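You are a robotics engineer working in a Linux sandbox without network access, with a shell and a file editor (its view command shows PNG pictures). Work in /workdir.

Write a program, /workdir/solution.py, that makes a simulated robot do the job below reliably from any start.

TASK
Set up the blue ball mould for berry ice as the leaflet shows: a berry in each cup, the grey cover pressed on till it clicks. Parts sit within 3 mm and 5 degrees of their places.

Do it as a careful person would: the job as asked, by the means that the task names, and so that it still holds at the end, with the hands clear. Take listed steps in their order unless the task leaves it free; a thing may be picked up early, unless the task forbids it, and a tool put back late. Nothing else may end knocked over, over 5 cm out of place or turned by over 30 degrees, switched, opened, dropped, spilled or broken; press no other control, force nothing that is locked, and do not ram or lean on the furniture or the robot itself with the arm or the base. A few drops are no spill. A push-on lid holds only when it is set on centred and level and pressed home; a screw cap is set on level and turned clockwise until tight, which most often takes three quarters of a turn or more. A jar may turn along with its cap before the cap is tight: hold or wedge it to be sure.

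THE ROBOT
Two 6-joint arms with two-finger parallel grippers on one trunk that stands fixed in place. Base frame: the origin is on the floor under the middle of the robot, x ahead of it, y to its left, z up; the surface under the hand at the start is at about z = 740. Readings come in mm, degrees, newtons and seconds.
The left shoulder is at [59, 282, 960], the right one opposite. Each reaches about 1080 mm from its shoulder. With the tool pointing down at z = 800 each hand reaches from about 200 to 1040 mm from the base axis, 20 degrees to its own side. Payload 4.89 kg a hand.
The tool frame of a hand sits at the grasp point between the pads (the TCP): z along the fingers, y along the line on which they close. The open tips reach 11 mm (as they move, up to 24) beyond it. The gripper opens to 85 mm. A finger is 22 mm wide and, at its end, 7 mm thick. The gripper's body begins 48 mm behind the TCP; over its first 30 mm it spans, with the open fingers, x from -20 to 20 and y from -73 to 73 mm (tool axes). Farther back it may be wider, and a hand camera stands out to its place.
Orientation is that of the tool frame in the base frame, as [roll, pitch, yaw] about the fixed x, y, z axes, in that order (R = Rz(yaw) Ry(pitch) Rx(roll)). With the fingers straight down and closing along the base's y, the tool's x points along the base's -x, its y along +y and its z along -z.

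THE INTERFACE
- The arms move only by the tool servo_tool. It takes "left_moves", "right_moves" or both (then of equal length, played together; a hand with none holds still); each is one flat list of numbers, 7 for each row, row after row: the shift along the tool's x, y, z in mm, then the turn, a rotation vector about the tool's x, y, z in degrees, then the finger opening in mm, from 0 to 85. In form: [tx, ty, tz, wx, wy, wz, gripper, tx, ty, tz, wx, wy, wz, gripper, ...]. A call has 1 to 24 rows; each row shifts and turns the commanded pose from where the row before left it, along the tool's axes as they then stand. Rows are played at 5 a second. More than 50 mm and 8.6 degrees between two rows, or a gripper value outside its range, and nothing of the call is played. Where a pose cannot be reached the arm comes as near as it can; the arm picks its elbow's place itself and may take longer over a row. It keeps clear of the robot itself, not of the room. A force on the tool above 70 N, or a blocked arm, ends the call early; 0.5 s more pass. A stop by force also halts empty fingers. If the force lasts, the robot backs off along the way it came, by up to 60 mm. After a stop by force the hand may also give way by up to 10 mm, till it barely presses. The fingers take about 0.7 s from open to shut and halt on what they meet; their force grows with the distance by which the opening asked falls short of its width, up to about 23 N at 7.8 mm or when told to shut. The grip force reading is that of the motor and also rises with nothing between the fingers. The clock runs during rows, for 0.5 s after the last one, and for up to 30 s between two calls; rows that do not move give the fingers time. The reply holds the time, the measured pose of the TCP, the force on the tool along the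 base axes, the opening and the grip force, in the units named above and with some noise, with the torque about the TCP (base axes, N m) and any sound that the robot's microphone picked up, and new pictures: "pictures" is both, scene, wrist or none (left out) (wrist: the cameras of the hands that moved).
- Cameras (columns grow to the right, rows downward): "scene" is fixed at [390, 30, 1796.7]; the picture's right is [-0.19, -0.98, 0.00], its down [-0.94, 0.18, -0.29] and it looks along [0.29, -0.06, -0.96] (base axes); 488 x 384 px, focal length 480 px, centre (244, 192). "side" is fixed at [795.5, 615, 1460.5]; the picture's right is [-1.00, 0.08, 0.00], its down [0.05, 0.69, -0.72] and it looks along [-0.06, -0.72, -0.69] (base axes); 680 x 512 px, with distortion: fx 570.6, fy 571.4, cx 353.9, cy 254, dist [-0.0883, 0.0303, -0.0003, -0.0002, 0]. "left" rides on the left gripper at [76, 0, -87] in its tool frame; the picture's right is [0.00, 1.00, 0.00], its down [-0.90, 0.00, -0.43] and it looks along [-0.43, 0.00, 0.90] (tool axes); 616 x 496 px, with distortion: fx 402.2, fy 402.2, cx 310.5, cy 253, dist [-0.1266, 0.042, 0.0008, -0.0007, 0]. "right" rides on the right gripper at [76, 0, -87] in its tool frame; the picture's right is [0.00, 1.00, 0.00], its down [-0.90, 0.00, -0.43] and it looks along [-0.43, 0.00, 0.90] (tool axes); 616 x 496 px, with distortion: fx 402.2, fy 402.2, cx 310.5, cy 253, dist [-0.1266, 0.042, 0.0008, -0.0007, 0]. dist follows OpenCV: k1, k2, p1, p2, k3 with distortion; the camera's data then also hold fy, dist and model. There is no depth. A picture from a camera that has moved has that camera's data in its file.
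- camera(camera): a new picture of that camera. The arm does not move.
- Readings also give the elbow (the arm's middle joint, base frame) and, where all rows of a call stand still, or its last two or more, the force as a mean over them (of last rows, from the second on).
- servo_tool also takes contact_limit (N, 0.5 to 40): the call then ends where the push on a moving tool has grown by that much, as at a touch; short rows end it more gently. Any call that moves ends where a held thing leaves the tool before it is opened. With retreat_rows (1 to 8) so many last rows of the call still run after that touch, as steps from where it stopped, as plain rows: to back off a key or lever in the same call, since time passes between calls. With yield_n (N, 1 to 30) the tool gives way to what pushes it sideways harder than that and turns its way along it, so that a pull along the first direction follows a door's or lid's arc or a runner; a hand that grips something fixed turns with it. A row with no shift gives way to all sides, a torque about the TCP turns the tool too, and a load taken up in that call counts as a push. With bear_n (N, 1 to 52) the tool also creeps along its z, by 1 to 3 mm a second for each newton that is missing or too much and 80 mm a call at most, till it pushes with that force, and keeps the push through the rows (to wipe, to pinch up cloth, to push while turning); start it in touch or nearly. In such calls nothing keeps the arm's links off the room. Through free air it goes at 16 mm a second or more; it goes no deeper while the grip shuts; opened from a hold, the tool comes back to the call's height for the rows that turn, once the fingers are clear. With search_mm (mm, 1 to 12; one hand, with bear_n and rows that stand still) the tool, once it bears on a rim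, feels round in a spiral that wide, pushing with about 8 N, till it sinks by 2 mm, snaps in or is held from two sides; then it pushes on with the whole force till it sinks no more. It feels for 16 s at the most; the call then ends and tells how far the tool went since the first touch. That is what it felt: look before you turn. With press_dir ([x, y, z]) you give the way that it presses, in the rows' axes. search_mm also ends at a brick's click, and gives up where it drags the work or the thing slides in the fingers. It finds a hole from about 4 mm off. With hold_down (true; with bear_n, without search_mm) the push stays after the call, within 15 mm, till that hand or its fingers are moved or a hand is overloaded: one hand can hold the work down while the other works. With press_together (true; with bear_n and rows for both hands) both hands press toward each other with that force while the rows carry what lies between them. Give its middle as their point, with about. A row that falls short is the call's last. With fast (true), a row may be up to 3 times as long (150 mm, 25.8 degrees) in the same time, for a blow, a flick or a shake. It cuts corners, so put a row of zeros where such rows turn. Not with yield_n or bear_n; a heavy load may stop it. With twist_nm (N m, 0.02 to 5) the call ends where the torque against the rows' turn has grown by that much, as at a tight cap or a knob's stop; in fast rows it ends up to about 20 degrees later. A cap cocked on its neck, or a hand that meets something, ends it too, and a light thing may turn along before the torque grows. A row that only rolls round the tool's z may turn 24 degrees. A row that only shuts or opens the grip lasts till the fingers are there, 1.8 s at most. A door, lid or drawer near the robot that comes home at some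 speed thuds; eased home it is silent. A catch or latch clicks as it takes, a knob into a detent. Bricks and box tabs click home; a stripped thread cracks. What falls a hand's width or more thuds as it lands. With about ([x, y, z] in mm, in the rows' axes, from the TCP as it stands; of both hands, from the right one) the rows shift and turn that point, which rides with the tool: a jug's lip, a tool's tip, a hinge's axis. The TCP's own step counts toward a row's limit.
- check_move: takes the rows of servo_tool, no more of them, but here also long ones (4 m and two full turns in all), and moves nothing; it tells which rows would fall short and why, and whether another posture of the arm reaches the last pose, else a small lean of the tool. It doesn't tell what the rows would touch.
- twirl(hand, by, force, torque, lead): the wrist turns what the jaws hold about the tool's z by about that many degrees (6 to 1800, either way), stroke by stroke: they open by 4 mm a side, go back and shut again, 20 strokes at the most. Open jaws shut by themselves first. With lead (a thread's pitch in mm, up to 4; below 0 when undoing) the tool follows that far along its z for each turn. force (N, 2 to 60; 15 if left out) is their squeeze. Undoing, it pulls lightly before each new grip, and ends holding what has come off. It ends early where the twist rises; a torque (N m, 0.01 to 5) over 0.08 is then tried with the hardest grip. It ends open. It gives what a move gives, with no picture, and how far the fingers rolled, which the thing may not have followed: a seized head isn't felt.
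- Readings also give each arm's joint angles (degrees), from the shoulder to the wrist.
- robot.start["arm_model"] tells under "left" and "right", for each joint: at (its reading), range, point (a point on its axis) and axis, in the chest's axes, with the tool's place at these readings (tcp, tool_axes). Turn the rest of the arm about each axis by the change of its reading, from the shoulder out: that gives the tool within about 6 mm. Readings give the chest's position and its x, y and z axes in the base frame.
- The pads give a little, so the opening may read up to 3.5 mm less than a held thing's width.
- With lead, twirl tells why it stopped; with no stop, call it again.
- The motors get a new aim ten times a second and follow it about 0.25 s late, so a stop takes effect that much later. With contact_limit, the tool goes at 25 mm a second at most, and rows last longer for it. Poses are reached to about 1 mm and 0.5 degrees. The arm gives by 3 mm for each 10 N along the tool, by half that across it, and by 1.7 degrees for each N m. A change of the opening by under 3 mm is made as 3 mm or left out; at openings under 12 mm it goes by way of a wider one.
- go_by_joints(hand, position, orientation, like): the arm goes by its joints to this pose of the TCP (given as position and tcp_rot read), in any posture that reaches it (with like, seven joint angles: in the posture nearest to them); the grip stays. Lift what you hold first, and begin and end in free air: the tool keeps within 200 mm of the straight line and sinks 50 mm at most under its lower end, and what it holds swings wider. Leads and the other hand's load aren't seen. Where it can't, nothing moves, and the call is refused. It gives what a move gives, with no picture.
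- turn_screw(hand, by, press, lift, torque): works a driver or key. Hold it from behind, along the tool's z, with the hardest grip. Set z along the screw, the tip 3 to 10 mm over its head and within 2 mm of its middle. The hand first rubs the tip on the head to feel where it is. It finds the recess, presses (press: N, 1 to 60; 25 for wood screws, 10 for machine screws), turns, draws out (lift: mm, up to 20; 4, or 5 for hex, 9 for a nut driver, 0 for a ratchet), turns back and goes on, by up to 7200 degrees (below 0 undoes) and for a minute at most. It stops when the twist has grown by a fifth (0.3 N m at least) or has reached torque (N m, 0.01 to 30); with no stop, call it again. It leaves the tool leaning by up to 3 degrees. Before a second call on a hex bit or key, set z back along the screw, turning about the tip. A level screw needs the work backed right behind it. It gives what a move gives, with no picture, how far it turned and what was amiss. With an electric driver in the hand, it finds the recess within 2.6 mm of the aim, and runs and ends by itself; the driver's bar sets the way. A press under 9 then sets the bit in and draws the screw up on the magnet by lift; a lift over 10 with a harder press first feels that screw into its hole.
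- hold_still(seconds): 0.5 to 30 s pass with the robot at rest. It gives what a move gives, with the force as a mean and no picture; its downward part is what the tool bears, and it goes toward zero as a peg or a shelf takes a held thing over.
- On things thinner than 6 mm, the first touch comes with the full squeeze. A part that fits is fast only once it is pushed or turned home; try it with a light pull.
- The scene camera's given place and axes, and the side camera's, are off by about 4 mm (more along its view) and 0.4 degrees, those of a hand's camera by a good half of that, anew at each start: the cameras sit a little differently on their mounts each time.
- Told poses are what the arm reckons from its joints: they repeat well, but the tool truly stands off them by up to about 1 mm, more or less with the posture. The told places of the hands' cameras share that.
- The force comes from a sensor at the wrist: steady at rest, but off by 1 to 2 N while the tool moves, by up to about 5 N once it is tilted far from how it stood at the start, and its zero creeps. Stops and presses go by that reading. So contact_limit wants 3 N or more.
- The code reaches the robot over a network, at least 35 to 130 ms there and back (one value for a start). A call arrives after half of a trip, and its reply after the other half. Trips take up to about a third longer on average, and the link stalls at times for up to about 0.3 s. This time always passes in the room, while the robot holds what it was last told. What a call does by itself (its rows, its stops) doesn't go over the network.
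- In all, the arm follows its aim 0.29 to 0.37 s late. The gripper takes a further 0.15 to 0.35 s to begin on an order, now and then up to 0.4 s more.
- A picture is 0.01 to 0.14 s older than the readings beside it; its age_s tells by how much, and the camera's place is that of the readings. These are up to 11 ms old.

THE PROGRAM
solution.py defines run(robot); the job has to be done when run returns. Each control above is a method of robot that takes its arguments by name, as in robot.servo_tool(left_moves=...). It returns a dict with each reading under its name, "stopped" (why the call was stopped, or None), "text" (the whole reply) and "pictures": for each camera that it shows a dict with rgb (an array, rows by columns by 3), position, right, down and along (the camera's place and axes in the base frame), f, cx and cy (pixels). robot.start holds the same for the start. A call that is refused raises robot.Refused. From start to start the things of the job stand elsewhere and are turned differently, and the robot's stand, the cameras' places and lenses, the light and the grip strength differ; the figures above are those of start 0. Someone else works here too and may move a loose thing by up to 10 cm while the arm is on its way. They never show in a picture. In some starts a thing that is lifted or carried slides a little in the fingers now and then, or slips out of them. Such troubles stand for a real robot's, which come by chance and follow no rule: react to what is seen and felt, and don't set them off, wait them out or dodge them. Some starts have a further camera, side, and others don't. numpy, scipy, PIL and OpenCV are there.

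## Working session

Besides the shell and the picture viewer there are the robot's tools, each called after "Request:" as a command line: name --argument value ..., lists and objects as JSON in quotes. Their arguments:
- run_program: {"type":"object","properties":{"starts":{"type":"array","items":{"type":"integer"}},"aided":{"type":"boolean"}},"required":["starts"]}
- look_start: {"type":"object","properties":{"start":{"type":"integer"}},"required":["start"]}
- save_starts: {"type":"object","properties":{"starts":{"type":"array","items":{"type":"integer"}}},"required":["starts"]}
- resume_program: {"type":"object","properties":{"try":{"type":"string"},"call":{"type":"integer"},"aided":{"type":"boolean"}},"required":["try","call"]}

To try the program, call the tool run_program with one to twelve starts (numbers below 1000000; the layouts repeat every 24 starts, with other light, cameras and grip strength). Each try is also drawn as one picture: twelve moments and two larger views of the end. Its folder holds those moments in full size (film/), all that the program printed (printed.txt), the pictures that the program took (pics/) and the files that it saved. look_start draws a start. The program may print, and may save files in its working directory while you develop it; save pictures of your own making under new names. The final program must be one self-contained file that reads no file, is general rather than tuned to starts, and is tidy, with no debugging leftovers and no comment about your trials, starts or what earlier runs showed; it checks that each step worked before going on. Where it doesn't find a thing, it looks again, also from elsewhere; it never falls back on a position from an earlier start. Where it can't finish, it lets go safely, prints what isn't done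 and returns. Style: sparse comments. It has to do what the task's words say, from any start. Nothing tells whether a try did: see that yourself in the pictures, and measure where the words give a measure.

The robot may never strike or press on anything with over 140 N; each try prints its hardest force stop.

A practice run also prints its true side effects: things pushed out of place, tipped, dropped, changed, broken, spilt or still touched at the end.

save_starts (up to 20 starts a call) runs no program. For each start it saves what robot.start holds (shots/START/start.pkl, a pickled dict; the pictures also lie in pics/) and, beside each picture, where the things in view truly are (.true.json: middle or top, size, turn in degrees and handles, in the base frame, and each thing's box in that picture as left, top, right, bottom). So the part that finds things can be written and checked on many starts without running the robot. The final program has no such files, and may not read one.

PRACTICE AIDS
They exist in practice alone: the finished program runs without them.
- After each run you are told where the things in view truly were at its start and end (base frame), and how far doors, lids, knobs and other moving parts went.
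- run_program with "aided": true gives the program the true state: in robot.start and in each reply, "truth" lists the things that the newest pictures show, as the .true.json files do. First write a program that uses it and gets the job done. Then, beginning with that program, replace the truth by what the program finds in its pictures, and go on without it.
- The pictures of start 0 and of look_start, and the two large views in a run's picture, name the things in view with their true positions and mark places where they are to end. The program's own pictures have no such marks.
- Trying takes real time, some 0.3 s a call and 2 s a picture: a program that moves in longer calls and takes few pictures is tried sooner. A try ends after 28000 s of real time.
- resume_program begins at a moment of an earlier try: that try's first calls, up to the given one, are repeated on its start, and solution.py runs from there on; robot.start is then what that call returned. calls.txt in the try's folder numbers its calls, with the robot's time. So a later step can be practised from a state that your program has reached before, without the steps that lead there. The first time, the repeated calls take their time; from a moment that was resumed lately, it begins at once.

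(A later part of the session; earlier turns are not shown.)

```bash
cd /workdir && ls dev runs | head -150 && wc -l dev/head.py dev/base.py dev/vis.py dev/vis2.py dev/vis3.py dev/job.py && cat dev/mk.sh
```

```text
dev:
base.py
cam.py
const.py
core.py
data.py
debug.py
head.py
job.py
job_old.py
job_two_funnels.py
lib0.py
mk.sh
mont.py
mounts.json
sheet.py
sheet2.py
t1.py
t10.py
t11.py
t12.py
t13.py
t14.py
t15.py
t16.py
t17.py
t18.py
t19.py
t2.py
t20.py
t21.py
t22.py
t23.py
t24.py
t25.py
t26.py
t3.py
t4.py
t5.py
t6.py
t7.py
t8.py
t9.py
vis.py
vis2.py
vis3.py
x1.py
x10.py
x11.py
x12.py
x2.py
x3.py
x4.py
x5.py
x6.py
x7.py
x8.py
x9.py

runs:
003_start1
004_start1
005_start1
006_start1
007_start1
008_start16
008_start2
008_start22
008_start3
008_start6
008_start8
009_start1
010_start1
011_start1
012_start1
013_start1
014_start1
014_start8
015_start1
015_start6
016_start1
016_start6
017_start1
017_start8
018_start0
018_start1
018_start2
018_start3
019_start0
019_start2
020_start1
020_start4
020_start5
020_start6
021_start1
022_start1
023_start1
024_start1
025_start1
025_start5
025_start6
026_start1
026_start5
026_start6
027_start1
027_start6
028_start1
028_start5
029_start11
029_start23
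029_start4
030_start15
030_start7
030_start9
   47 dev/head.py
  172 dev/base.py
  207 dev/vis.py
  123 dev/vis2.py
   68 dev/vis3.py
  559 dev/job.py
 1176 total
cd /workdir/dev
cat head.py base.py vis.py vis2.py vis3.py job.py > core.py
if [ "$1" = final ]; then cp core.py ../solution.py; elif [ "$1" = dbg ]; then cat core.py $2 debug.py > ../solution.py; fi
```

```bash
cd /workdir && cat dev/head.py dev/base.py
```

```text
"""Puts a berry into each cup of the ball mould, as its leaflet shows, and clicks the cover on."""
import itertools

import cv2
import numpy as np
from scipy.optimize import least_squares, minimize
from scipy.spatial.transform import Rotation

UP = np.array([0.0, 0.0, 1.0])
TOOL_DOWN = np.diag([-1.0, 1.0, -1.0])
MOUNT_SPREAD = np.array([0.004, 0.004, 0.004, 1.5, 1.5, 4.0])
WIDE_OPEN, OPEN, SHUT = 85.0, 36.0, 12.0
FAR, NEAR = 220.0, 80.0  # from the TCP to what the hand looks at
TOUCH = 4.0

TABLE = 740.0
BOARD = TABLE + 8
MOULD_TOP = TABLE + 25
WORK_AREA = (480.0, 1110.0)
MIDDLE = np.array([800.0, -150.0, BOARD])
BETWEEN_ARMS = np.array([740.0, 40.0, BOARD])
SWEEP = [np.array([x, y, BOARD]) for x in (820, 620, 980) for y in (-600, -350, -100, 150, 400)]

MOULD_HALF = (84.5, 59.0)
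CUP_RADIUS = 22.0
CUP_FLOOR = TABLE + 3.5
CUP_DROP = 10.0  # of a berry's middle under the rim
PITCH = 53.3
CUPS = PITCH * np.array([(x, y, 0.0) for y in (0.5, -0.5) for x in (-1, 0, 1)])

# The leaflet: the order of its steps, and what goes into each cup.
KINDS = ("raspberry", "blackberry", "gooseberry")
RECIPE = KINDS + KINDS[::-1]

BERRY_RADIUS = 11.0
BERRY_MIDDLE = dict(zip(KINDS, (11.0, 10.0, 12.0)))  # over the ground
BERRY_WIDTH = dict(zip(KINDS, (21.0, 20.0, 22.0)))
HIGH_GRIP = dict(zip(KINDS, (2.0, 0.0, 2.0)))  # of the fingertips under the middle, to fit into a cup
ROLL_STEP = 6.3  # a blackberry rolls from one flat side to the next
NUDGE_SWINGS = (0, 0, 20, -20, 0, 40, -40, 0, 65, -65, 90, 0)

COVER_RINGS = ((22.4, -32.5), (10.5, 0.0), (7.6, -12.0))  # radius and height of dome foot, funnel top, funnel neck
COVER_HEIGHT = 39.0
COVER_SEATED = MOULD_TOP + 36.5
FUNNEL_WIDTH = 21.5
HANDLE = CUPS[1] - 10 * UP  # one funnel: gripped across two, the cover gives
PRESS_OPENING = 30.0


class Failed(Exception):
    """A step that can't be finished."""


def turn(degrees):
    return Rotation.from_rotvec([0, 0, degrees], degrees=True).as_matrix()


def heading(degrees):
    return turn(degrees)[:, 0]


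def wrap(degrees, period=360.0):
    return (degrees + period / 2) % period - period / 2


def at_height(point, z):
    return np.array([point[0], point[1], z], float)


def bearing(vector):
    return np.degrees(np.arctan2(vector[1], vector[0]))


def apart(a, b):
    return float(np.hypot(a[0] - b[0], a[1] - b[1]))


def attitude(yaw, lean=0.0, toward=0.0):
    """Tool axes: fingers down, camera behind as seen along yaw, the tips leant toward a heading."""
    return Rotation.from_rotvec(lean * heading(toward - 90), degrees=True).as_matrix() @ turn(yaw) @ TOOL_DOWN


def split_attitude(axes):
    """Yaw, and the lean as a level rotation vector, in degrees."""
    normal = np.cross(-UP, axes[:, 2])
    size = np.linalg.norm(normal)
    lean = normal / max(size, 1e-9) * np.degrees(np.arctan2(size, -axes[2, 2]))
    upright = Rotation.from_rotvec(-lean, degrees=True).as_matrix() @ axes
    return bearing(-upright[:, 0]), lean


def tip_reach(opening):
    """How far the fingertips stand beyond the TCP."""
    return 11 + 0.93 * (np.sqrt(57.15 ** 2 - (opening / 2 - 5) ** 2) - 43.1)


class Arm:
    def __init__(self, robot, side):
        self.robot, self.side = robot, side
        self.reply = robot.start
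        self.opening = WIDE_OPEN
        self.mount = np.zeros(6)
        model = robot.start["arm_model"][side]
        points, axes = np.array(model["point"]), np.array(model["axis"])
        flat = points - np.outer(points @ axes[1], axes[1])
        wrist = points[6] + axes[6] * ((points[5] - points[6]) @ axes[6])
        self.root = points[0] + robot.start["chest position"]
        self.span = np.linalg.norm(flat[3] - flat[1]) + np.linalg.norm(flat[4] - flat[3])
        self.link = np.linalg.norm(wrist - points[5])
        self.tool = np.linalg.norm(wrist - model["tcp"])
        self.offset = (wrist - points[0]) @ axes[1]
        self.home = np.array([430.0, np.sign(self.root[1]) * 500, 1000.0])

    def read(self, name):
        return np.array(self.reply[f"{self.side}_{name}"], float)

    @property
    def position(self):
        return self.read("position")

    @property
    def axes(self):
        return Rotation.from_euler("xyz", self.read("tcp_rot"), degrees=True).as_matrix()

    @property
    def width(self):
        return float(self.read("grip_width"))

    def outward(self, point):
        d = point[:2] - self.root[:2]
        return bearing(d) - np.degrees(np.arcsin(self.offset / np.linalg.norm(d)))

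    def reaches(self, position, axes):
        wrist = position - self.tool * axes[:, 2]
        across = heading(self.outward(wrist) + 90)
        forward = np.cross(axes[:, 2], across)
        arm = wrist - self.link * forward / np.linalg.norm(forward) - self.root - self.offset * across
        return np.linalg.norm(arm) < self.span - 9

    def rows(self, waypoints, step):
        """Rows from the present pose through (position, axes) waypoints; yaw never goes round the back."""
        position, axes, rows = self.position, self.axes, []
        for goal, goal_axes in waypoints:
            (yaw0, lean0), (yaw1, lean1) = split_attitude(axes), split_attitude(goal_axes)
            swing = np.hypot(yaw1 - yaw0, np.linalg.norm(lean1 - lean0))
            count = max(1, int(np.ceil(max(np.linalg.norm(goal - position) / step, swing / 7.5))))
            shift = (goal - position) / count
            for part in np.arange(1, count + 1) / count:
                lean = Rotation.from_rotvec(lean0 + part * (lean1 - lean0), degrees=True).as_matrix()
                after = lean @ turn(yaw0 + part * (yaw1 - yaw0)) @ TOOL_DOWN
                spin = Rotation.from_matrix(axes.T @ after).as_rotvec(degrees=True)
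                rows.append([*(axes.T @ shift), *spin, self.opening])
                axes = after
            position = goal
        return rows

    def still(self, count):
        return [[0.0] * 6 + [self.opening]] * count

    def play(self, rows, **options):
        """Returns why the arm stopped early, if it did."""
        for first in range(0, len(rows), 24):
            moves = [float(value) for row in rows[first:first + 24] for value in row]
            self.reply = self.robot.servo_tool(**{f"{self.side}_moves": moves}, **options)
            if self.reply["stopped"]:
                return self.reply["stopped"]
        return None

    def go(self, position, axes=None, via=(), within=10.0):
        axes = self.axes if axes is None else axes
        stopped = self.play(self.rows([*via, (position, axes)], 40))
        if not stopped and np.linalg.norm(self.position - position) > within:
            stopped = self.play(self.rows([(position, axes)], 40))
        return stopped

    def feel(self, position):
        """Goes gently until it touches something, and returns the way that is left."""
        self.play(self.rows([(position, self.axes)], 4), contact_limit=TOUCH)
        return np.linalg.norm(position - self.position)

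    def back_off(self, distance):
        return self.go(self.position - distance * self.axes[:, 2])

    def set_opening(self, opening):
        self.opening = opening
        self.play(self.still(3))

    def holds(self):
        return self.opening == SHUT and 15 < self.width < 30

    def park(self):
        if np.linalg.norm(self.position - self.home) > 10:
            self.back_off(np.clip(880 - self.position[2], 0, 100))
            self.go(self.home, attitude(0))

    def lean_for(self, point, yaw, toward, backs):
        """The least lean with which the fingers can point at a point from these distances."""
        for lean in range(0, 52, 3):
            axes = attitude(yaw, lean, toward)
            if all(self.reaches(point - back * axes[:, 2], axes) for back in backs):
                return lean
        return np.inf

    def look(self):
        self.play(self.still(1), pictures="wrist")
        return View(self.reply["pictures"][self.side], self.mount, (self.position, self.axes, self.width))

    def look_at(self, point, back, swing=0.0):
        outward = self.outward(point)
        lean = self.lean_for(point, outward + swing, outward, [back])
        if lean == np.inf:
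            return None
        axes = attitude(outward + swing, lean, outward)
        if self.position[2] < 815:
            self.back_off(830 - self.position[2])
        if not self.holds():
            self.opening = WIDE_OPEN
        self.go(point - back * axes[:, 2], axes)
        return self.look()
```

```bash
cd /workdir && cat dev/job.py
```

```text
def finger_points(margin):
    """Points on the fingers' ends, open and on a berry, in the tool frame."""
    points = []
    for opening in (OPEN, 2 * BERRY_RADIUS):
        for x, side in itertools.product(np.linspace(-1, 1, 5) * (11 + margin), (1, -1)):
            points += [(x, side * (opening / 2 + out), tip_reach(opening) - back)
                       for out, back in ((1, 0), (4, 0), (7 + margin, 0), (1, 10), (11 + margin, 10))]
    return np.array(points)


def tips_at(point, axes, opening):
    """Where the TCP is when the fingertips are either side of a point."""
    return point - tip_reach(opening) * axes[:, 2]


def cup_clearance(opening):
    """How low fingertips can go in the middle of a cup and stay off its wall."""
    return min(MOULD_TOP - 9 + 1.2 * (opening - 22), MOULD_TOP + 1)


def best_grasp(view, heights, berry, grasps, shunned):
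    """Of (cost, position, axes) grasps, the one whose fingers best keep off everything round the berry."""
    heights = heights.copy()
    own = view.project(berry + 13.5 * circle(24) @ view.axes).astype(np.int32)
    cv2.fillConvexPoly(heights, own, berry[2] - BERRY_RADIUS)
    heights[view.free == 0] = berry[2] - BERRY_RADIUS
    fingers = np.array([finger_points(margin) for margin in (0, 2.5, 5)])
    best = (np.inf, None, None)
    for cost, position, axes in grasps:
        points = position + fingers @ axes.T
        sunk = np.clip(view.sample(points, heights)[0] + 3 - points[..., 2], 0, 3).mean(axis=1)
        cost += sunk @ (100, 20, 5) + sum(2 * (abs(wrap(split_attitude(axes)[0] - old, 180)) < 25) for old in shunned)
        best = min(best, (cost, position, axes), key=lambda grasp: grasp[0])
    return best


def cup_grasps(arm, kind, berry, length, lean):
    """Grasps high up and central, a blackberry's across its length: only these set a berry down well in a cup."""
    outward = arm.outward(berry)
    for turned in range(-20, 21, 10) if kind == "blackberry" else range(-90, 91, 10):
        yaw = outward + wrap(length + turned - outward, 180)
        axes = attitude(yaw, lean, yaw)
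        position = tips_at(berry + HIGH_GRIP[kind] * axes[:, 2], axes, BERRY_WIDTH[kind])
        if arm.reaches(position, axes) and arm.reaches(position - 45 * axes[:, 2], axes):
            yield abs(turned) / 90, position, axes


def any_grasps(arm, berry):
    outward = arm.outward(berry)
    for swing, slant in itertools.product(range(-90, 91, 10), (0, 0.5, 1)):
        lean = arm.lean_for(berry, outward + swing, outward + slant * swing, (15, 70))
        if lean <= 36:
            axes = attitude(outward + swing, lean, outward + slant * swing)
            for shift, depth in itertools.product((0, -2.5, 2.5, -5, 5), (4, 2)):
                cost = abs(swing) / 90 + lean / 20 + lean * abs(swing - slant * swing) / 1000 + 0.03 * shift ** 2 - 0.4 * depth
                yield cost, tips_at(berry + axes @ (shift, 0, depth), axes, 2 * BERRY_RADIUS), axes


def carried(position, axes, start, end):
    """The tool's pose that takes what it holds from one pose to another."""
    return end.at(start.local(position)), end.axes @ start.axes.T @ axes


def levelled(pose):
    """Small tilts are within the error of a fit."""
    return pose if np.linalg.norm(pose.tilt) > 3 else Pose(pose.middle, pose.yaw)


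def on_cover(pose, point, lean, opening):
    """The tool's pose with the low edge of its fingertips at a point of the cover."""
    axes = pose.axes @ attitude(0, lean)
    return tips_at(pose.at(point) - 11 * np.tan(np.radians(lean)) * axes[:, 2], axes, opening), axes


class Job:
    def __init__(self, robot):
        self.robot = robot
        self.left, self.right = Arm(robot, "left"), Arm(robot, "right")
        self.mould = None
        self.cover = None
        self.loose = {kind: [] for kind in KINDS}
        self.contents = [None] * len(CUPS)
        self.offsets = np.zeros_like(CUPS)
        self.grip_yaws = [0.0] * len(CUPS)
        self.nudges = [0] * len(CUPS)
        self.shared = set()
        self.dropped = False

    def survey(self):
        self.left.park()
        self.right.park()
        view = View(self.robot.camera(camera="scene")["pictures"]["scene"])
        self.loose = {kind: self.loose_berries(view, kind, MIDDLE, 600) for kind in KINDS}
        return view

    def other(self, arm):
        return self.left if arm is self.right else self.right

    def look_at(self, arm, point, back, swing=0.0):
        self.other(arm).park()
        return arm.look_at(point, back, swing)

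    def leads(self, known, spot):
        """Where to look for a thing: where it last was, where the scene camera shows it, then all over the table."""
        yield from known
        yield from spot(self.survey())
        yield from SWEEP

    def find_mould(self):
        """Returns a view from over the mould's middle."""
        def spot(view):
            rough = spot_mould(view, MIDDLE, 600)
            return [rough.middle] if rough else []

        height_play = 0.2 if self.right.mount.any() else 20
        for lead in self.leads([self.mould.middle] if self.mould else [], spot):
            for _ in range(3):
                view = self.look_at(self.right, lead, 160)
                pose = view and see_mould(view, self.mould or Pose(lead, 0), height_play)
                if not pose:
                    break
                self.mould = pose
                if apart(pose.middle, lead) < 30:
                    return view
                lead = pose.middle
        raise Failed("the mould wasn't found")

    def calibrate(self):
        """Learns how the right camera sits from how the mould seems to move as the hand turns."""
        for _ in range(3):
            views = [self.find_mould()]
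            views += [self.look_at(self.right, self.mould.middle, 100, swing) for swing in (-70, 70, 0)]
            poses = [view and see_mould(view, self.mould, 20) for view in views]
            if all(poses):
                marks = [view.slide(fit_mould(view, pose, 20).at(CUPS), MOULD_TOP) for view, pose in zip(views, poses)]
                mount, miss = solve_mount(views, marks, CUPS, MOULD_TOP)
                if miss < 1.2:
                    self.right.mount = mount
                    return
        raise Failed("the views of the mould don't agree")

    def inspect(self):
        """Notes what is in each cup, and how far off its middle. After a drop it looks from all sides."""
        view = self.find_mould()
        self.contents, self.shared = [None] * len(CUPS), set()
        for swing in (60, -60, None):
            pose = view and see_mould(view, self.mould)
            if pose:
                self.note_cups(view, pose)
            if (None not in self.contents and (self.shared or not self.dropped)) or swing is None:
                return
            view = self.look_at(self.right, self.mould.middle, 130, swing)

    def note_cups(self, view, mould):
        for cup, found in enumerate(cup_contents(view, mould)):
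            if self.contents[cup] is None:
                offset = berry_offset(view, mould, cup, found) if found in KINDS else 0 * UP
                berry = mould.at(CUPS[cup]) + offset - CUP_DROP * UP
                yaw = long_axis(view, berry) if found == "blackberry" else bearing(offset)
                self.contents[cup], self.offsets[cup], self.grip_yaws[cup] = found, offset, yaw
        for cup, *outer in shared_cups(view, mould):
            self.shared.add(cup)
            self.contents[cup], self.offsets[cup], self.grip_yaws[cup] = outer

    def in_a_cup(self, view, sight):
        return self.mould and cup_distances(self.mould, view.slide(sight, MOULD_TOP - CUP_DROP)).min() < 15

    def loose_berries(self, view, kind, near, half):
        return [sight for sight in spot_berries(view, kind, near, half) if not self.in_a_cup(view, sight)]

    def arm_for(self, point):
        left, right = (arm.lean_for(point, arm.outward(point), arm.outward(point), (15, 70))
                       for arm in (self.left, self.right))
        return self.right if right <= max(left, 3) else self.left

    def cup_attitude(self, cup, swing=0.0):
        arm, point = self.right, at_height(self.mould.at(CUPS[cup]), CUP_FLOOR + BERRY_RADIUS)
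        outward = arm.outward(point)
        lean = arm.lean_for(point, outward + swing, outward, (15, 65))
        if lean > 30:
            raise Failed("the mould is out of reach")
        return attitude(outward + swing, lean, outward), lean

    def find_berry(self, kind):
        for lead in self.leads(self.loose[kind], lambda view: self.loose[kind]):
            view = self.look_at(self.arm_for(lead), lead, FAR)
            sights = self.loose_berries(view, kind, lead, 280) if view else []
            self.loose[kind] = [point for point in self.loose[kind] if point is not lead]
            if sights:
                return sights[0], wood_warmth(view)
        raise Failed(f"no loose {kind} was found")

    def close_view(self, arm, kind, point):
        for _ in range(3):
            view = self.look_at(arm, point, NEAR)
            sights = self.loose_berries(view, kind, point, 130) if view else []
            if not sights:
                return None, point
            moved, point = apart(sights[0], point), sights[0]
            if moved < 25:
                break
        return view, point

    def pick(self, arm, position, axes):
        arm.opening = OPEN
        arm.go(position - 25 * axes[:, 2], axes, via=[(position - 45 * axes[:, 2], axes)], within=2)
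        short = arm.feel(position)
        if short < 12:
            if short > 2:
                arm.back_off(1.5)
            arm.set_opening(SHUT)
        arm.go(at_height(arm.position - 25 * axes[:, 2], MOULD_TOP + 45))
        return arm.holds()

    def carry(self, arm, point, axes):
        """Takes the held berry to over a point, low, so that a fall does little."""
        arm.go(tips_at(at_height(point, MOULD_TOP + 23), axes, arm.width), axes, within=2)
        return arm.holds()

    def find_spot(self, arm):
        spot = free_spot(self.look_at(arm, BETWEEN_ARMS, FAR), BETWEEN_ARMS)
        if spot is None:
            raise Failed("there is no room to lay a berry down")
        return spot

    def lay_down(self, arm, kind, spot):
        """Lays the held berry on a free spot, leant as it was picked up."""
        yaw, lean = split_attitude(arm.axes)
        outward, size = arm.outward(spot), np.linalg.norm(lean)
        yaw = outward + (wrap(yaw - bearing(lean) - 90) if size > 1 else 0)
        axes = attitude(yaw, max(size, min(arm.lean_for(spot, yaw, outward, (20, 80)), 36)), outward)
        if self.carry(arm, spot, axes):
            arm.feel(tips_at(spot + (BERRY_MIDDLE[kind] - 4) * UP, axes, arm.width))
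            arm.set_opening(arm.width + 8)
            arm.go(arm.position + 30 * UP - 15 * axes[:, 2])
        self.lies_near(arm, kind)

    def lies_near(self, arm, kind):
        self.loose[kind].insert(0, at_height(arm.position + 50 * arm.axes[:, 2], BOARD))

    def fetch(self, kind, cup):
        """Gets a berry into the right hand; one that lies far off or awkwardly goes by way of a free spot."""
        shunned = []
        for _ in range(10):
            point, warmth = self.find_berry(kind)
            arm = self.arm_for(point)
            view, point = self.close_view(arm, kind, point)
            if not view:
                self.loose[kind].insert(0, point)
                continue
            heights = relief(view, warmth)
            ground = ground_under(view, heights, point)
            if ground == MOULD_TOP:
                self.find_mould()
                if self.in_a_cup(view, point):
                    return False
            berry = view.slide(point, ground + BERRY_MIDDLE[kind])
            length = long_axis(view, berry) if kind == "blackberry" else arm.outward(berry)
            grasps = cup_grasps(arm, kind, berry, length, self.cup_attitude(cup)[1]) if arm is self.right else []
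            cost, position, axes = best_grasp(view, heights, berry, grasps, shunned)
            spot = None
            if cost > 3:
                spot = self.find_spot(arm)
                cost, position, axes = best_grasp(view, heights, berry, any_grasps(arm, berry), shunned)
            if position is None:
                raise Failed(f"a {kind} lies out of reach")
            shunned.append(split_attitude(axes)[0])
            self.other(arm).park()
            if not self.pick(arm, position, axes):
                self.lies_near(arm, kind)
            elif spot is None:
                self.dropped = False
                return True
            else:
                self.lay_down(arm, kind, spot)
                shunned = []
        raise Failed(f"a {kind} couldn't be picked up")

    def release(self, point, off_middle=0.0):
        """Lets the berry go as low in its cup as the fingers fit: any lower, they wedge in it and lift the mould."""
        arm = self.right
        axes, width = arm.axes, arm.width
        height = cup_clearance(width + 2 + off_middle) + 11 * np.linalg.norm(axes[:2, 2])
        arm.feel(tips_at(at_height(point, height), axes, width))
        if arm.position[2] - tip_reach(width) > MOULD_TOP + 3:
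            arm.go(arm.position + 20 * UP)
            return
        arm.set_opening(width + 2)
        arm.go(arm.position + 8 * UP)
        arm.opening = width + 7
        arm.go(arm.position + 30 * UP, via=[(arm.position, axes)] * 4)

    def put_in_cup(self, cup):
        arm = self.right
        for _ in range(5):
            before = self.mould
            if not self.carry(arm, before.at(CUPS[cup]), self.cup_attitude(cup)[0]):
                self.lies_near(arm, RECIPE[cup])
                self.dropped = True
                return
            seen = see_mould(arm.look(), before)
            if not seen:
                self.find_mould()
                continue
            self.mould = seen
            if seen.differs(before) < 5 and arm.holds():
                self.release(seen.at(CUPS[cup]))
                if not arm.holds():
                    return
        raise Failed("a berry doesn't go into its cup")

    def hover(self, cup, yaw, opening):
        """Brings the fingers to over a cup for a nudge, and tells whether the mould is still there."""
        arm, rim = self.right, self.mould.at(CUPS[cup])
        axes = self.cup_attitude(cup, wrap(yaw - arm.outward(rim), 180))[0]
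        self.nudges[cup] += 1
        arm.opening = opening
        arm.go(tips_at(rim + 23 * UP, axes, opening), axes, within=2)
        seen = see_mould(arm.look(), self.mould)
        if not seen or seen.differs(self.mould) > 3:
            return False
        self.mould = seen
        return True

    def roll(self, cup, way):
        """Rolls a blackberry one step by stroking its top with the shut fingers."""
        arm = self.right
        if self.hover(cup, bearing(way), 0.0):
            start = self.mould.at(CUPS[cup]) + self.offsets[cup] - 2 * way
            arm.go(tips_at(start + 7 * UP, arm.axes, 0.0))
            arm.feel(tips_at(start - 7 * UP, arm.axes, 0.0))
            arm.play(arm.still(3) + arm.rows([(arm.position + 2 * ROLL_STEP * way, arm.axes)], 2), bear_n=3)
            arm.go(arm.position + 25 * UP)

    def pinch_in_cup(self, cup):
        """Reaches down a cup's wall, narrowing as the wall does, and shuts on the berry."""
        arm, kind, shared = self.right, self.contents[cup], cup in self.shared
        width, lowest = BERRY_WIDTH[kind], CUP_FLOOR + BERRY_MIDDLE[kind] + 2.5
        swing, shift = (0, self.nudges[cup] % 3 / 4) if shared else (NUDGE_SWINGS[self.nudges[cup]], 0)
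        if not self.hover(cup, self.grip_yaws[cup] + swing, width + 6.4):
            return False
        axes, aim = arm.axes, self.mould.at(CUPS[cup]) + shift * self.offsets[cup]
        for opening in (width + 6.4, width + 3.2, width):
            if opening != arm.opening:
                arm.set_opening(opening)
            short = arm.feel(tips_at(at_height(aim, max(cup_clearance(opening) - 1, lowest)), axes, width))
            deep = arm.position[2] - tip_reach(width) < lowest + 2
            if deep or short > 6:
                break
        if deep or shared:
            arm.set_opening(SHUT)
        arm.go(arm.position + 4 * UP)
        if not arm.holds():
            arm.go(arm.position + 30 * UP)
        return arm.holds()

    def centre(self, cup):
        """Moves a berry to its cup's middle. Shutting rolls it across the jaws, and it rolls part way back."""
        arm = self.right
        if self.pinch_in_cup(cup):
            along, across = -self.offsets[cup] @ arm.axes[:, :2]
            along, across = np.clip(along, -5, 5), np.clip(0.8 * wrap(across, ROLL_STEP), -2, 2)
            goal = at_height(self.mould.at(CUPS[cup]) + arm.axes @ (along, across, 0), MOULD_TOP)
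            arm.go(tips_at(goal, arm.axes, arm.width))
            self.release(goal, abs(along) + 2 * abs(across))
            if arm.holds():
                self.put_in_cup(cup)

    def take_out(self, cup):
        spot = self.find_spot(self.right)
        if self.pinch_in_cup(cup):
            self.right.go(self.right.position + 35 * UP)
            self.lay_down(self.right, self.contents[cup], spot)
            self.nudges[cup] = 0

    def put_right(self, cup):
        if self.nudges[cup] == len(NUDGE_SWINGS):
            raise Failed("a berry that fell into a wrong cup doesn't come out")
        across = heading(self.grip_yaws[cup] + 90)
        off = self.offsets[cup] @ across
        if cup in self.shared:
            self.take_out(cup)
        elif abs(off) > 0.6 * ROLL_STEP:
            self.roll(cup, -np.sign(off) * across)
        elif self.contents[cup] == RECIPE[cup]:
            self.centre(cup)
        else:
            self.take_out(cup)

    def is_amiss(self, cup):
        if self.contents[cup] != RECIPE[cup] or cup in self.shared:
            return self.contents[cup] in KINDS
        allowed = min(2.0 + 0.1 * self.nudges[cup], 2.6)
        return np.linalg.norm(self.offsets[cup]) > allowed and self.nudges[cup] < len(NUDGE_SWINGS)

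    def fill(self):
        cups = sorted(range(len(CUPS)), key=lambda cup: KINDS.index(RECIPE[cup]))
        for _ in range(80):
            self.inspect()
            amiss = [cup for cup in cups if self.is_amiss(cup)]
            empty = [cup for cup in cups if self.contents[cup] == "empty"]
            if amiss:
                self.put_right(amiss[0])
            elif not empty:
                break
            elif self.fetch(RECIPE[empty[0]], empty[0]):
                self.put_in_cup(empty[0])
        if tuple(self.contents) != RECIPE or self.shared:
            raise Failed("the cups don't hold what the leaflet shows")

    def see_cover(self, view, near):
        for z, avoid in ((BOARD + COVER_HEIGHT - 3, self.mould), (COVER_SEATED, None)):
            rough = spot_cover(view, at_height(near, z), 220, avoid)
            pose = rough and fit_cover(view, rough)
            if pose:
                return pose
        return None

    def find_cover(self):
        def spot(view):
            rough = spot_cover(view, at_height(MIDDLE, BOARD + COVER_HEIGHT), 600, self.mould)
            return ([rough.middle] if rough else []) + [self.mould.middle]

        for lead in self.leads([self.cover.middle] if self.cover else [], spot):
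            for back in (170, 100, 100):
                view = self.look_at(self.right, at_height(lead, COVER_SEATED), back)
                pose = view and self.see_cover(view, lead)
                if not pose:
                    break
                self.cover = pose
                if back == 100 and apart(pose.middle, lead) < 20:
                    return view
                lead = pose.middle
        raise Failed("the cover wasn't found")

    def facing(self, pose, z):
        """The pose at a height, or its half turn, whichever has the camera on the robot's side."""
        outward = self.right.outward(pose.middle)
        return Pose(at_height(pose.middle, z), outward + wrap(pose.yaw - outward, 180), pose.tilt)

    def cover_lean(self, poses, point):
        for lean in range(0, 31, 3):
            grips = [on_cover(pose, point, lean, FUNNEL_WIDTH) for pose in poses]
            if all(self.right.reaches(position + 30 * UP, axes) for position, axes in grips):
                return lean
        raise Failed("the cover or the mould is out of reach")

    def grip_cover(self, lean):
        arm = self.right
        cover = self.facing(self.cover, self.cover.middle[2])
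        position, axes = on_cover(cover, HANDLE, lean, FUNNEL_WIDTH)
        arm.go(position - 30 * axes[:, 2], axes, via=[(position - 65 * axes[:, 2], axes)], within=2)
        seen = fit_cover(arm.look(), cover)
        if seen and seen.differs(cover) < 5:
            self.cover = levelled(seen)
            position, axes = on_cover(self.cover, HANDLE, lean, FUNNEL_WIDTH)
            arm.opening = OPEN
            arm.go(position - 20 * axes[:, 2], axes, within=2)
            if arm.feel(position) < 4:
                arm.set_opening(SHUT)
        return arm.holds()

    def carry_cover(self, goal):
        """Takes the held cover to over a place, and returns a view from there unless it has slipped out."""
        arm, cover = self.right, self.cover
        position, axes = arm.position, arm.axes
        over = Pose(at_height(goal.middle, COVER_SEATED + 22), goal.yaw)
        lifted = Pose(at_height(cover.middle, max(over.middle[2], cover.middle[2] + 10)), cover.yaw)
        halfway = (lifted.middle + over.middle) / 2
        halfway = Pose([min(halfway[0], 800), *halfway[1:]], (lifted.yaw + over.yaw) / 2)
        way = [(position + 8 * UP, axes)] + [carried(position, axes, cover, pose) for pose in (lifted, halfway, over)]
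        arm.go(*way[-1], via=way[:-1])
        view = arm.look()
        expected = Pose(arm.position + arm.axes @ axes.T @ (cover.middle - position),
                        cover.yaw + split_attitude(arm.axes)[0] - split_attitude(axes)[0])
        self.cover = levelled(arm.holds() and fit_cover(view, expected) or expected)
        return view if arm.holds() else None

    def move_cover(self, goal, rest=None):
        """Sets the cover down on a place; with rest, that is the mould, and it goes back to rest if the mould has gone."""
        arm = self.right
        goal = self.facing(goal, goal.middle[2])
        if self.grip_cover(self.cover_lean((self.facing(self.cover, self.cover.middle[2]), goal), HANDLE)):
            view = self.carry_cover(goal)
            if view and rest and not berries_show(view, self.mould):
                goal = self.facing(rest, rest.middle[2])
                view = self.carry_cover(goal)
            if view:
                position, axes = carried(arm.position, arm.axes, self.cover, goal)
                arm.go(position + 15 * UP, axes, within=2)
                arm.feel(position - 3 * UP)
                self.cover = goal
            arm.set_opening(OPEN)
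        arm.back_off(50)

    def cover_is_seated(self, view):
        return (self.cover.differs(self.mould) < 4 and np.linalg.norm(self.cover.tilt) < 4
                and abs(self.cover.middle[2] - COVER_SEATED) < 5 and berries_show(view, self.mould))

    def press_cover(self):
        """Presses on the two middle funnels, harder by steps, and tells whether the cover clicked."""
        arm = self.right
        seat = self.facing(Pose(self.cover.middle, self.cover.yaw), COVER_SEATED)
        position, axes = on_cover(seat, 0 * UP, self.cover_lean([seat], 0 * UP), PRESS_OPENING)
        arm.opening = PRESS_OPENING
        arm.go(position + 15 * UP, axes, via=[(position + 45 * UP, axes)], within=2)
        if arm.feel(position - 5 * UP) < 1:
            arm.go(position + 50 * UP)
            return False
        clicked, stopped, steps = False, None, 0
        while not (clicked or stopped) and arm.read("ft_force")[2] < 55 and arm.position[2] > position[2] - 9:
            stopped = arm.play([[*(arm.axes.T @ (-2.5 * UP)), 0, 0, 0, arm.opening]])
            clicked, steps = "snap" in str(arm.reply.get("heard")), steps + 1
        arm.play([[*(arm.axes.T @ (2.5 * UP)), 0, 0, 0, arm.opening]] * (steps + 3))
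        arm.go(position + 50 * UP)
        return clicked

    def close(self):
        rest, clicked = None, False
        for _ in range(14):
            view = self.find_cover()
            rest = rest or Pose(self.cover.middle, self.cover.yaw)
            seated = self.cover_is_seated(view)
            if seated and clicked:
                return
            if seated and self.press_cover():
                clicked = True
                continue
            if self.cover.middle[2] > COVER_SEATED - 7 or apart(self.cover.middle, self.mould.middle) < 110:
                self.move_cover(rest)
            else:
                self.move_cover(Pose(at_height(self.mould.middle, COVER_SEATED), self.mould.yaw), rest)
            if apart(self.cover.middle, rest.middle) < 1:
                self.fill()
        raise Failed("the cover hasn't clicked on")

    def let_go(self):
        for arm in (self.left, self.right):
            if arm.holds():
                arm.feel(at_height(arm.position, TABLE + 26))
                arm.set_opening(min(arm.width + 12, WIDE_OPEN))
            arm.park()


def run(robot):
    job = Job(robot)
    undone = ["the berries", "the cover"]
    try:
        job.calibrate()
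        job.fill()
        undone.pop(0)
        job.close()
        worst = np.linalg.norm(job.offsets, axis=1).max()
        print(f"The cover has clicked on. Each cup holds its berry, at most {worst:.1f} mm off its middle.")
    except (Failed, robot.Refused) as error:
        print(f"Not done: {' and '.join(undone)}, because {error}.")
    job.let_go()
```

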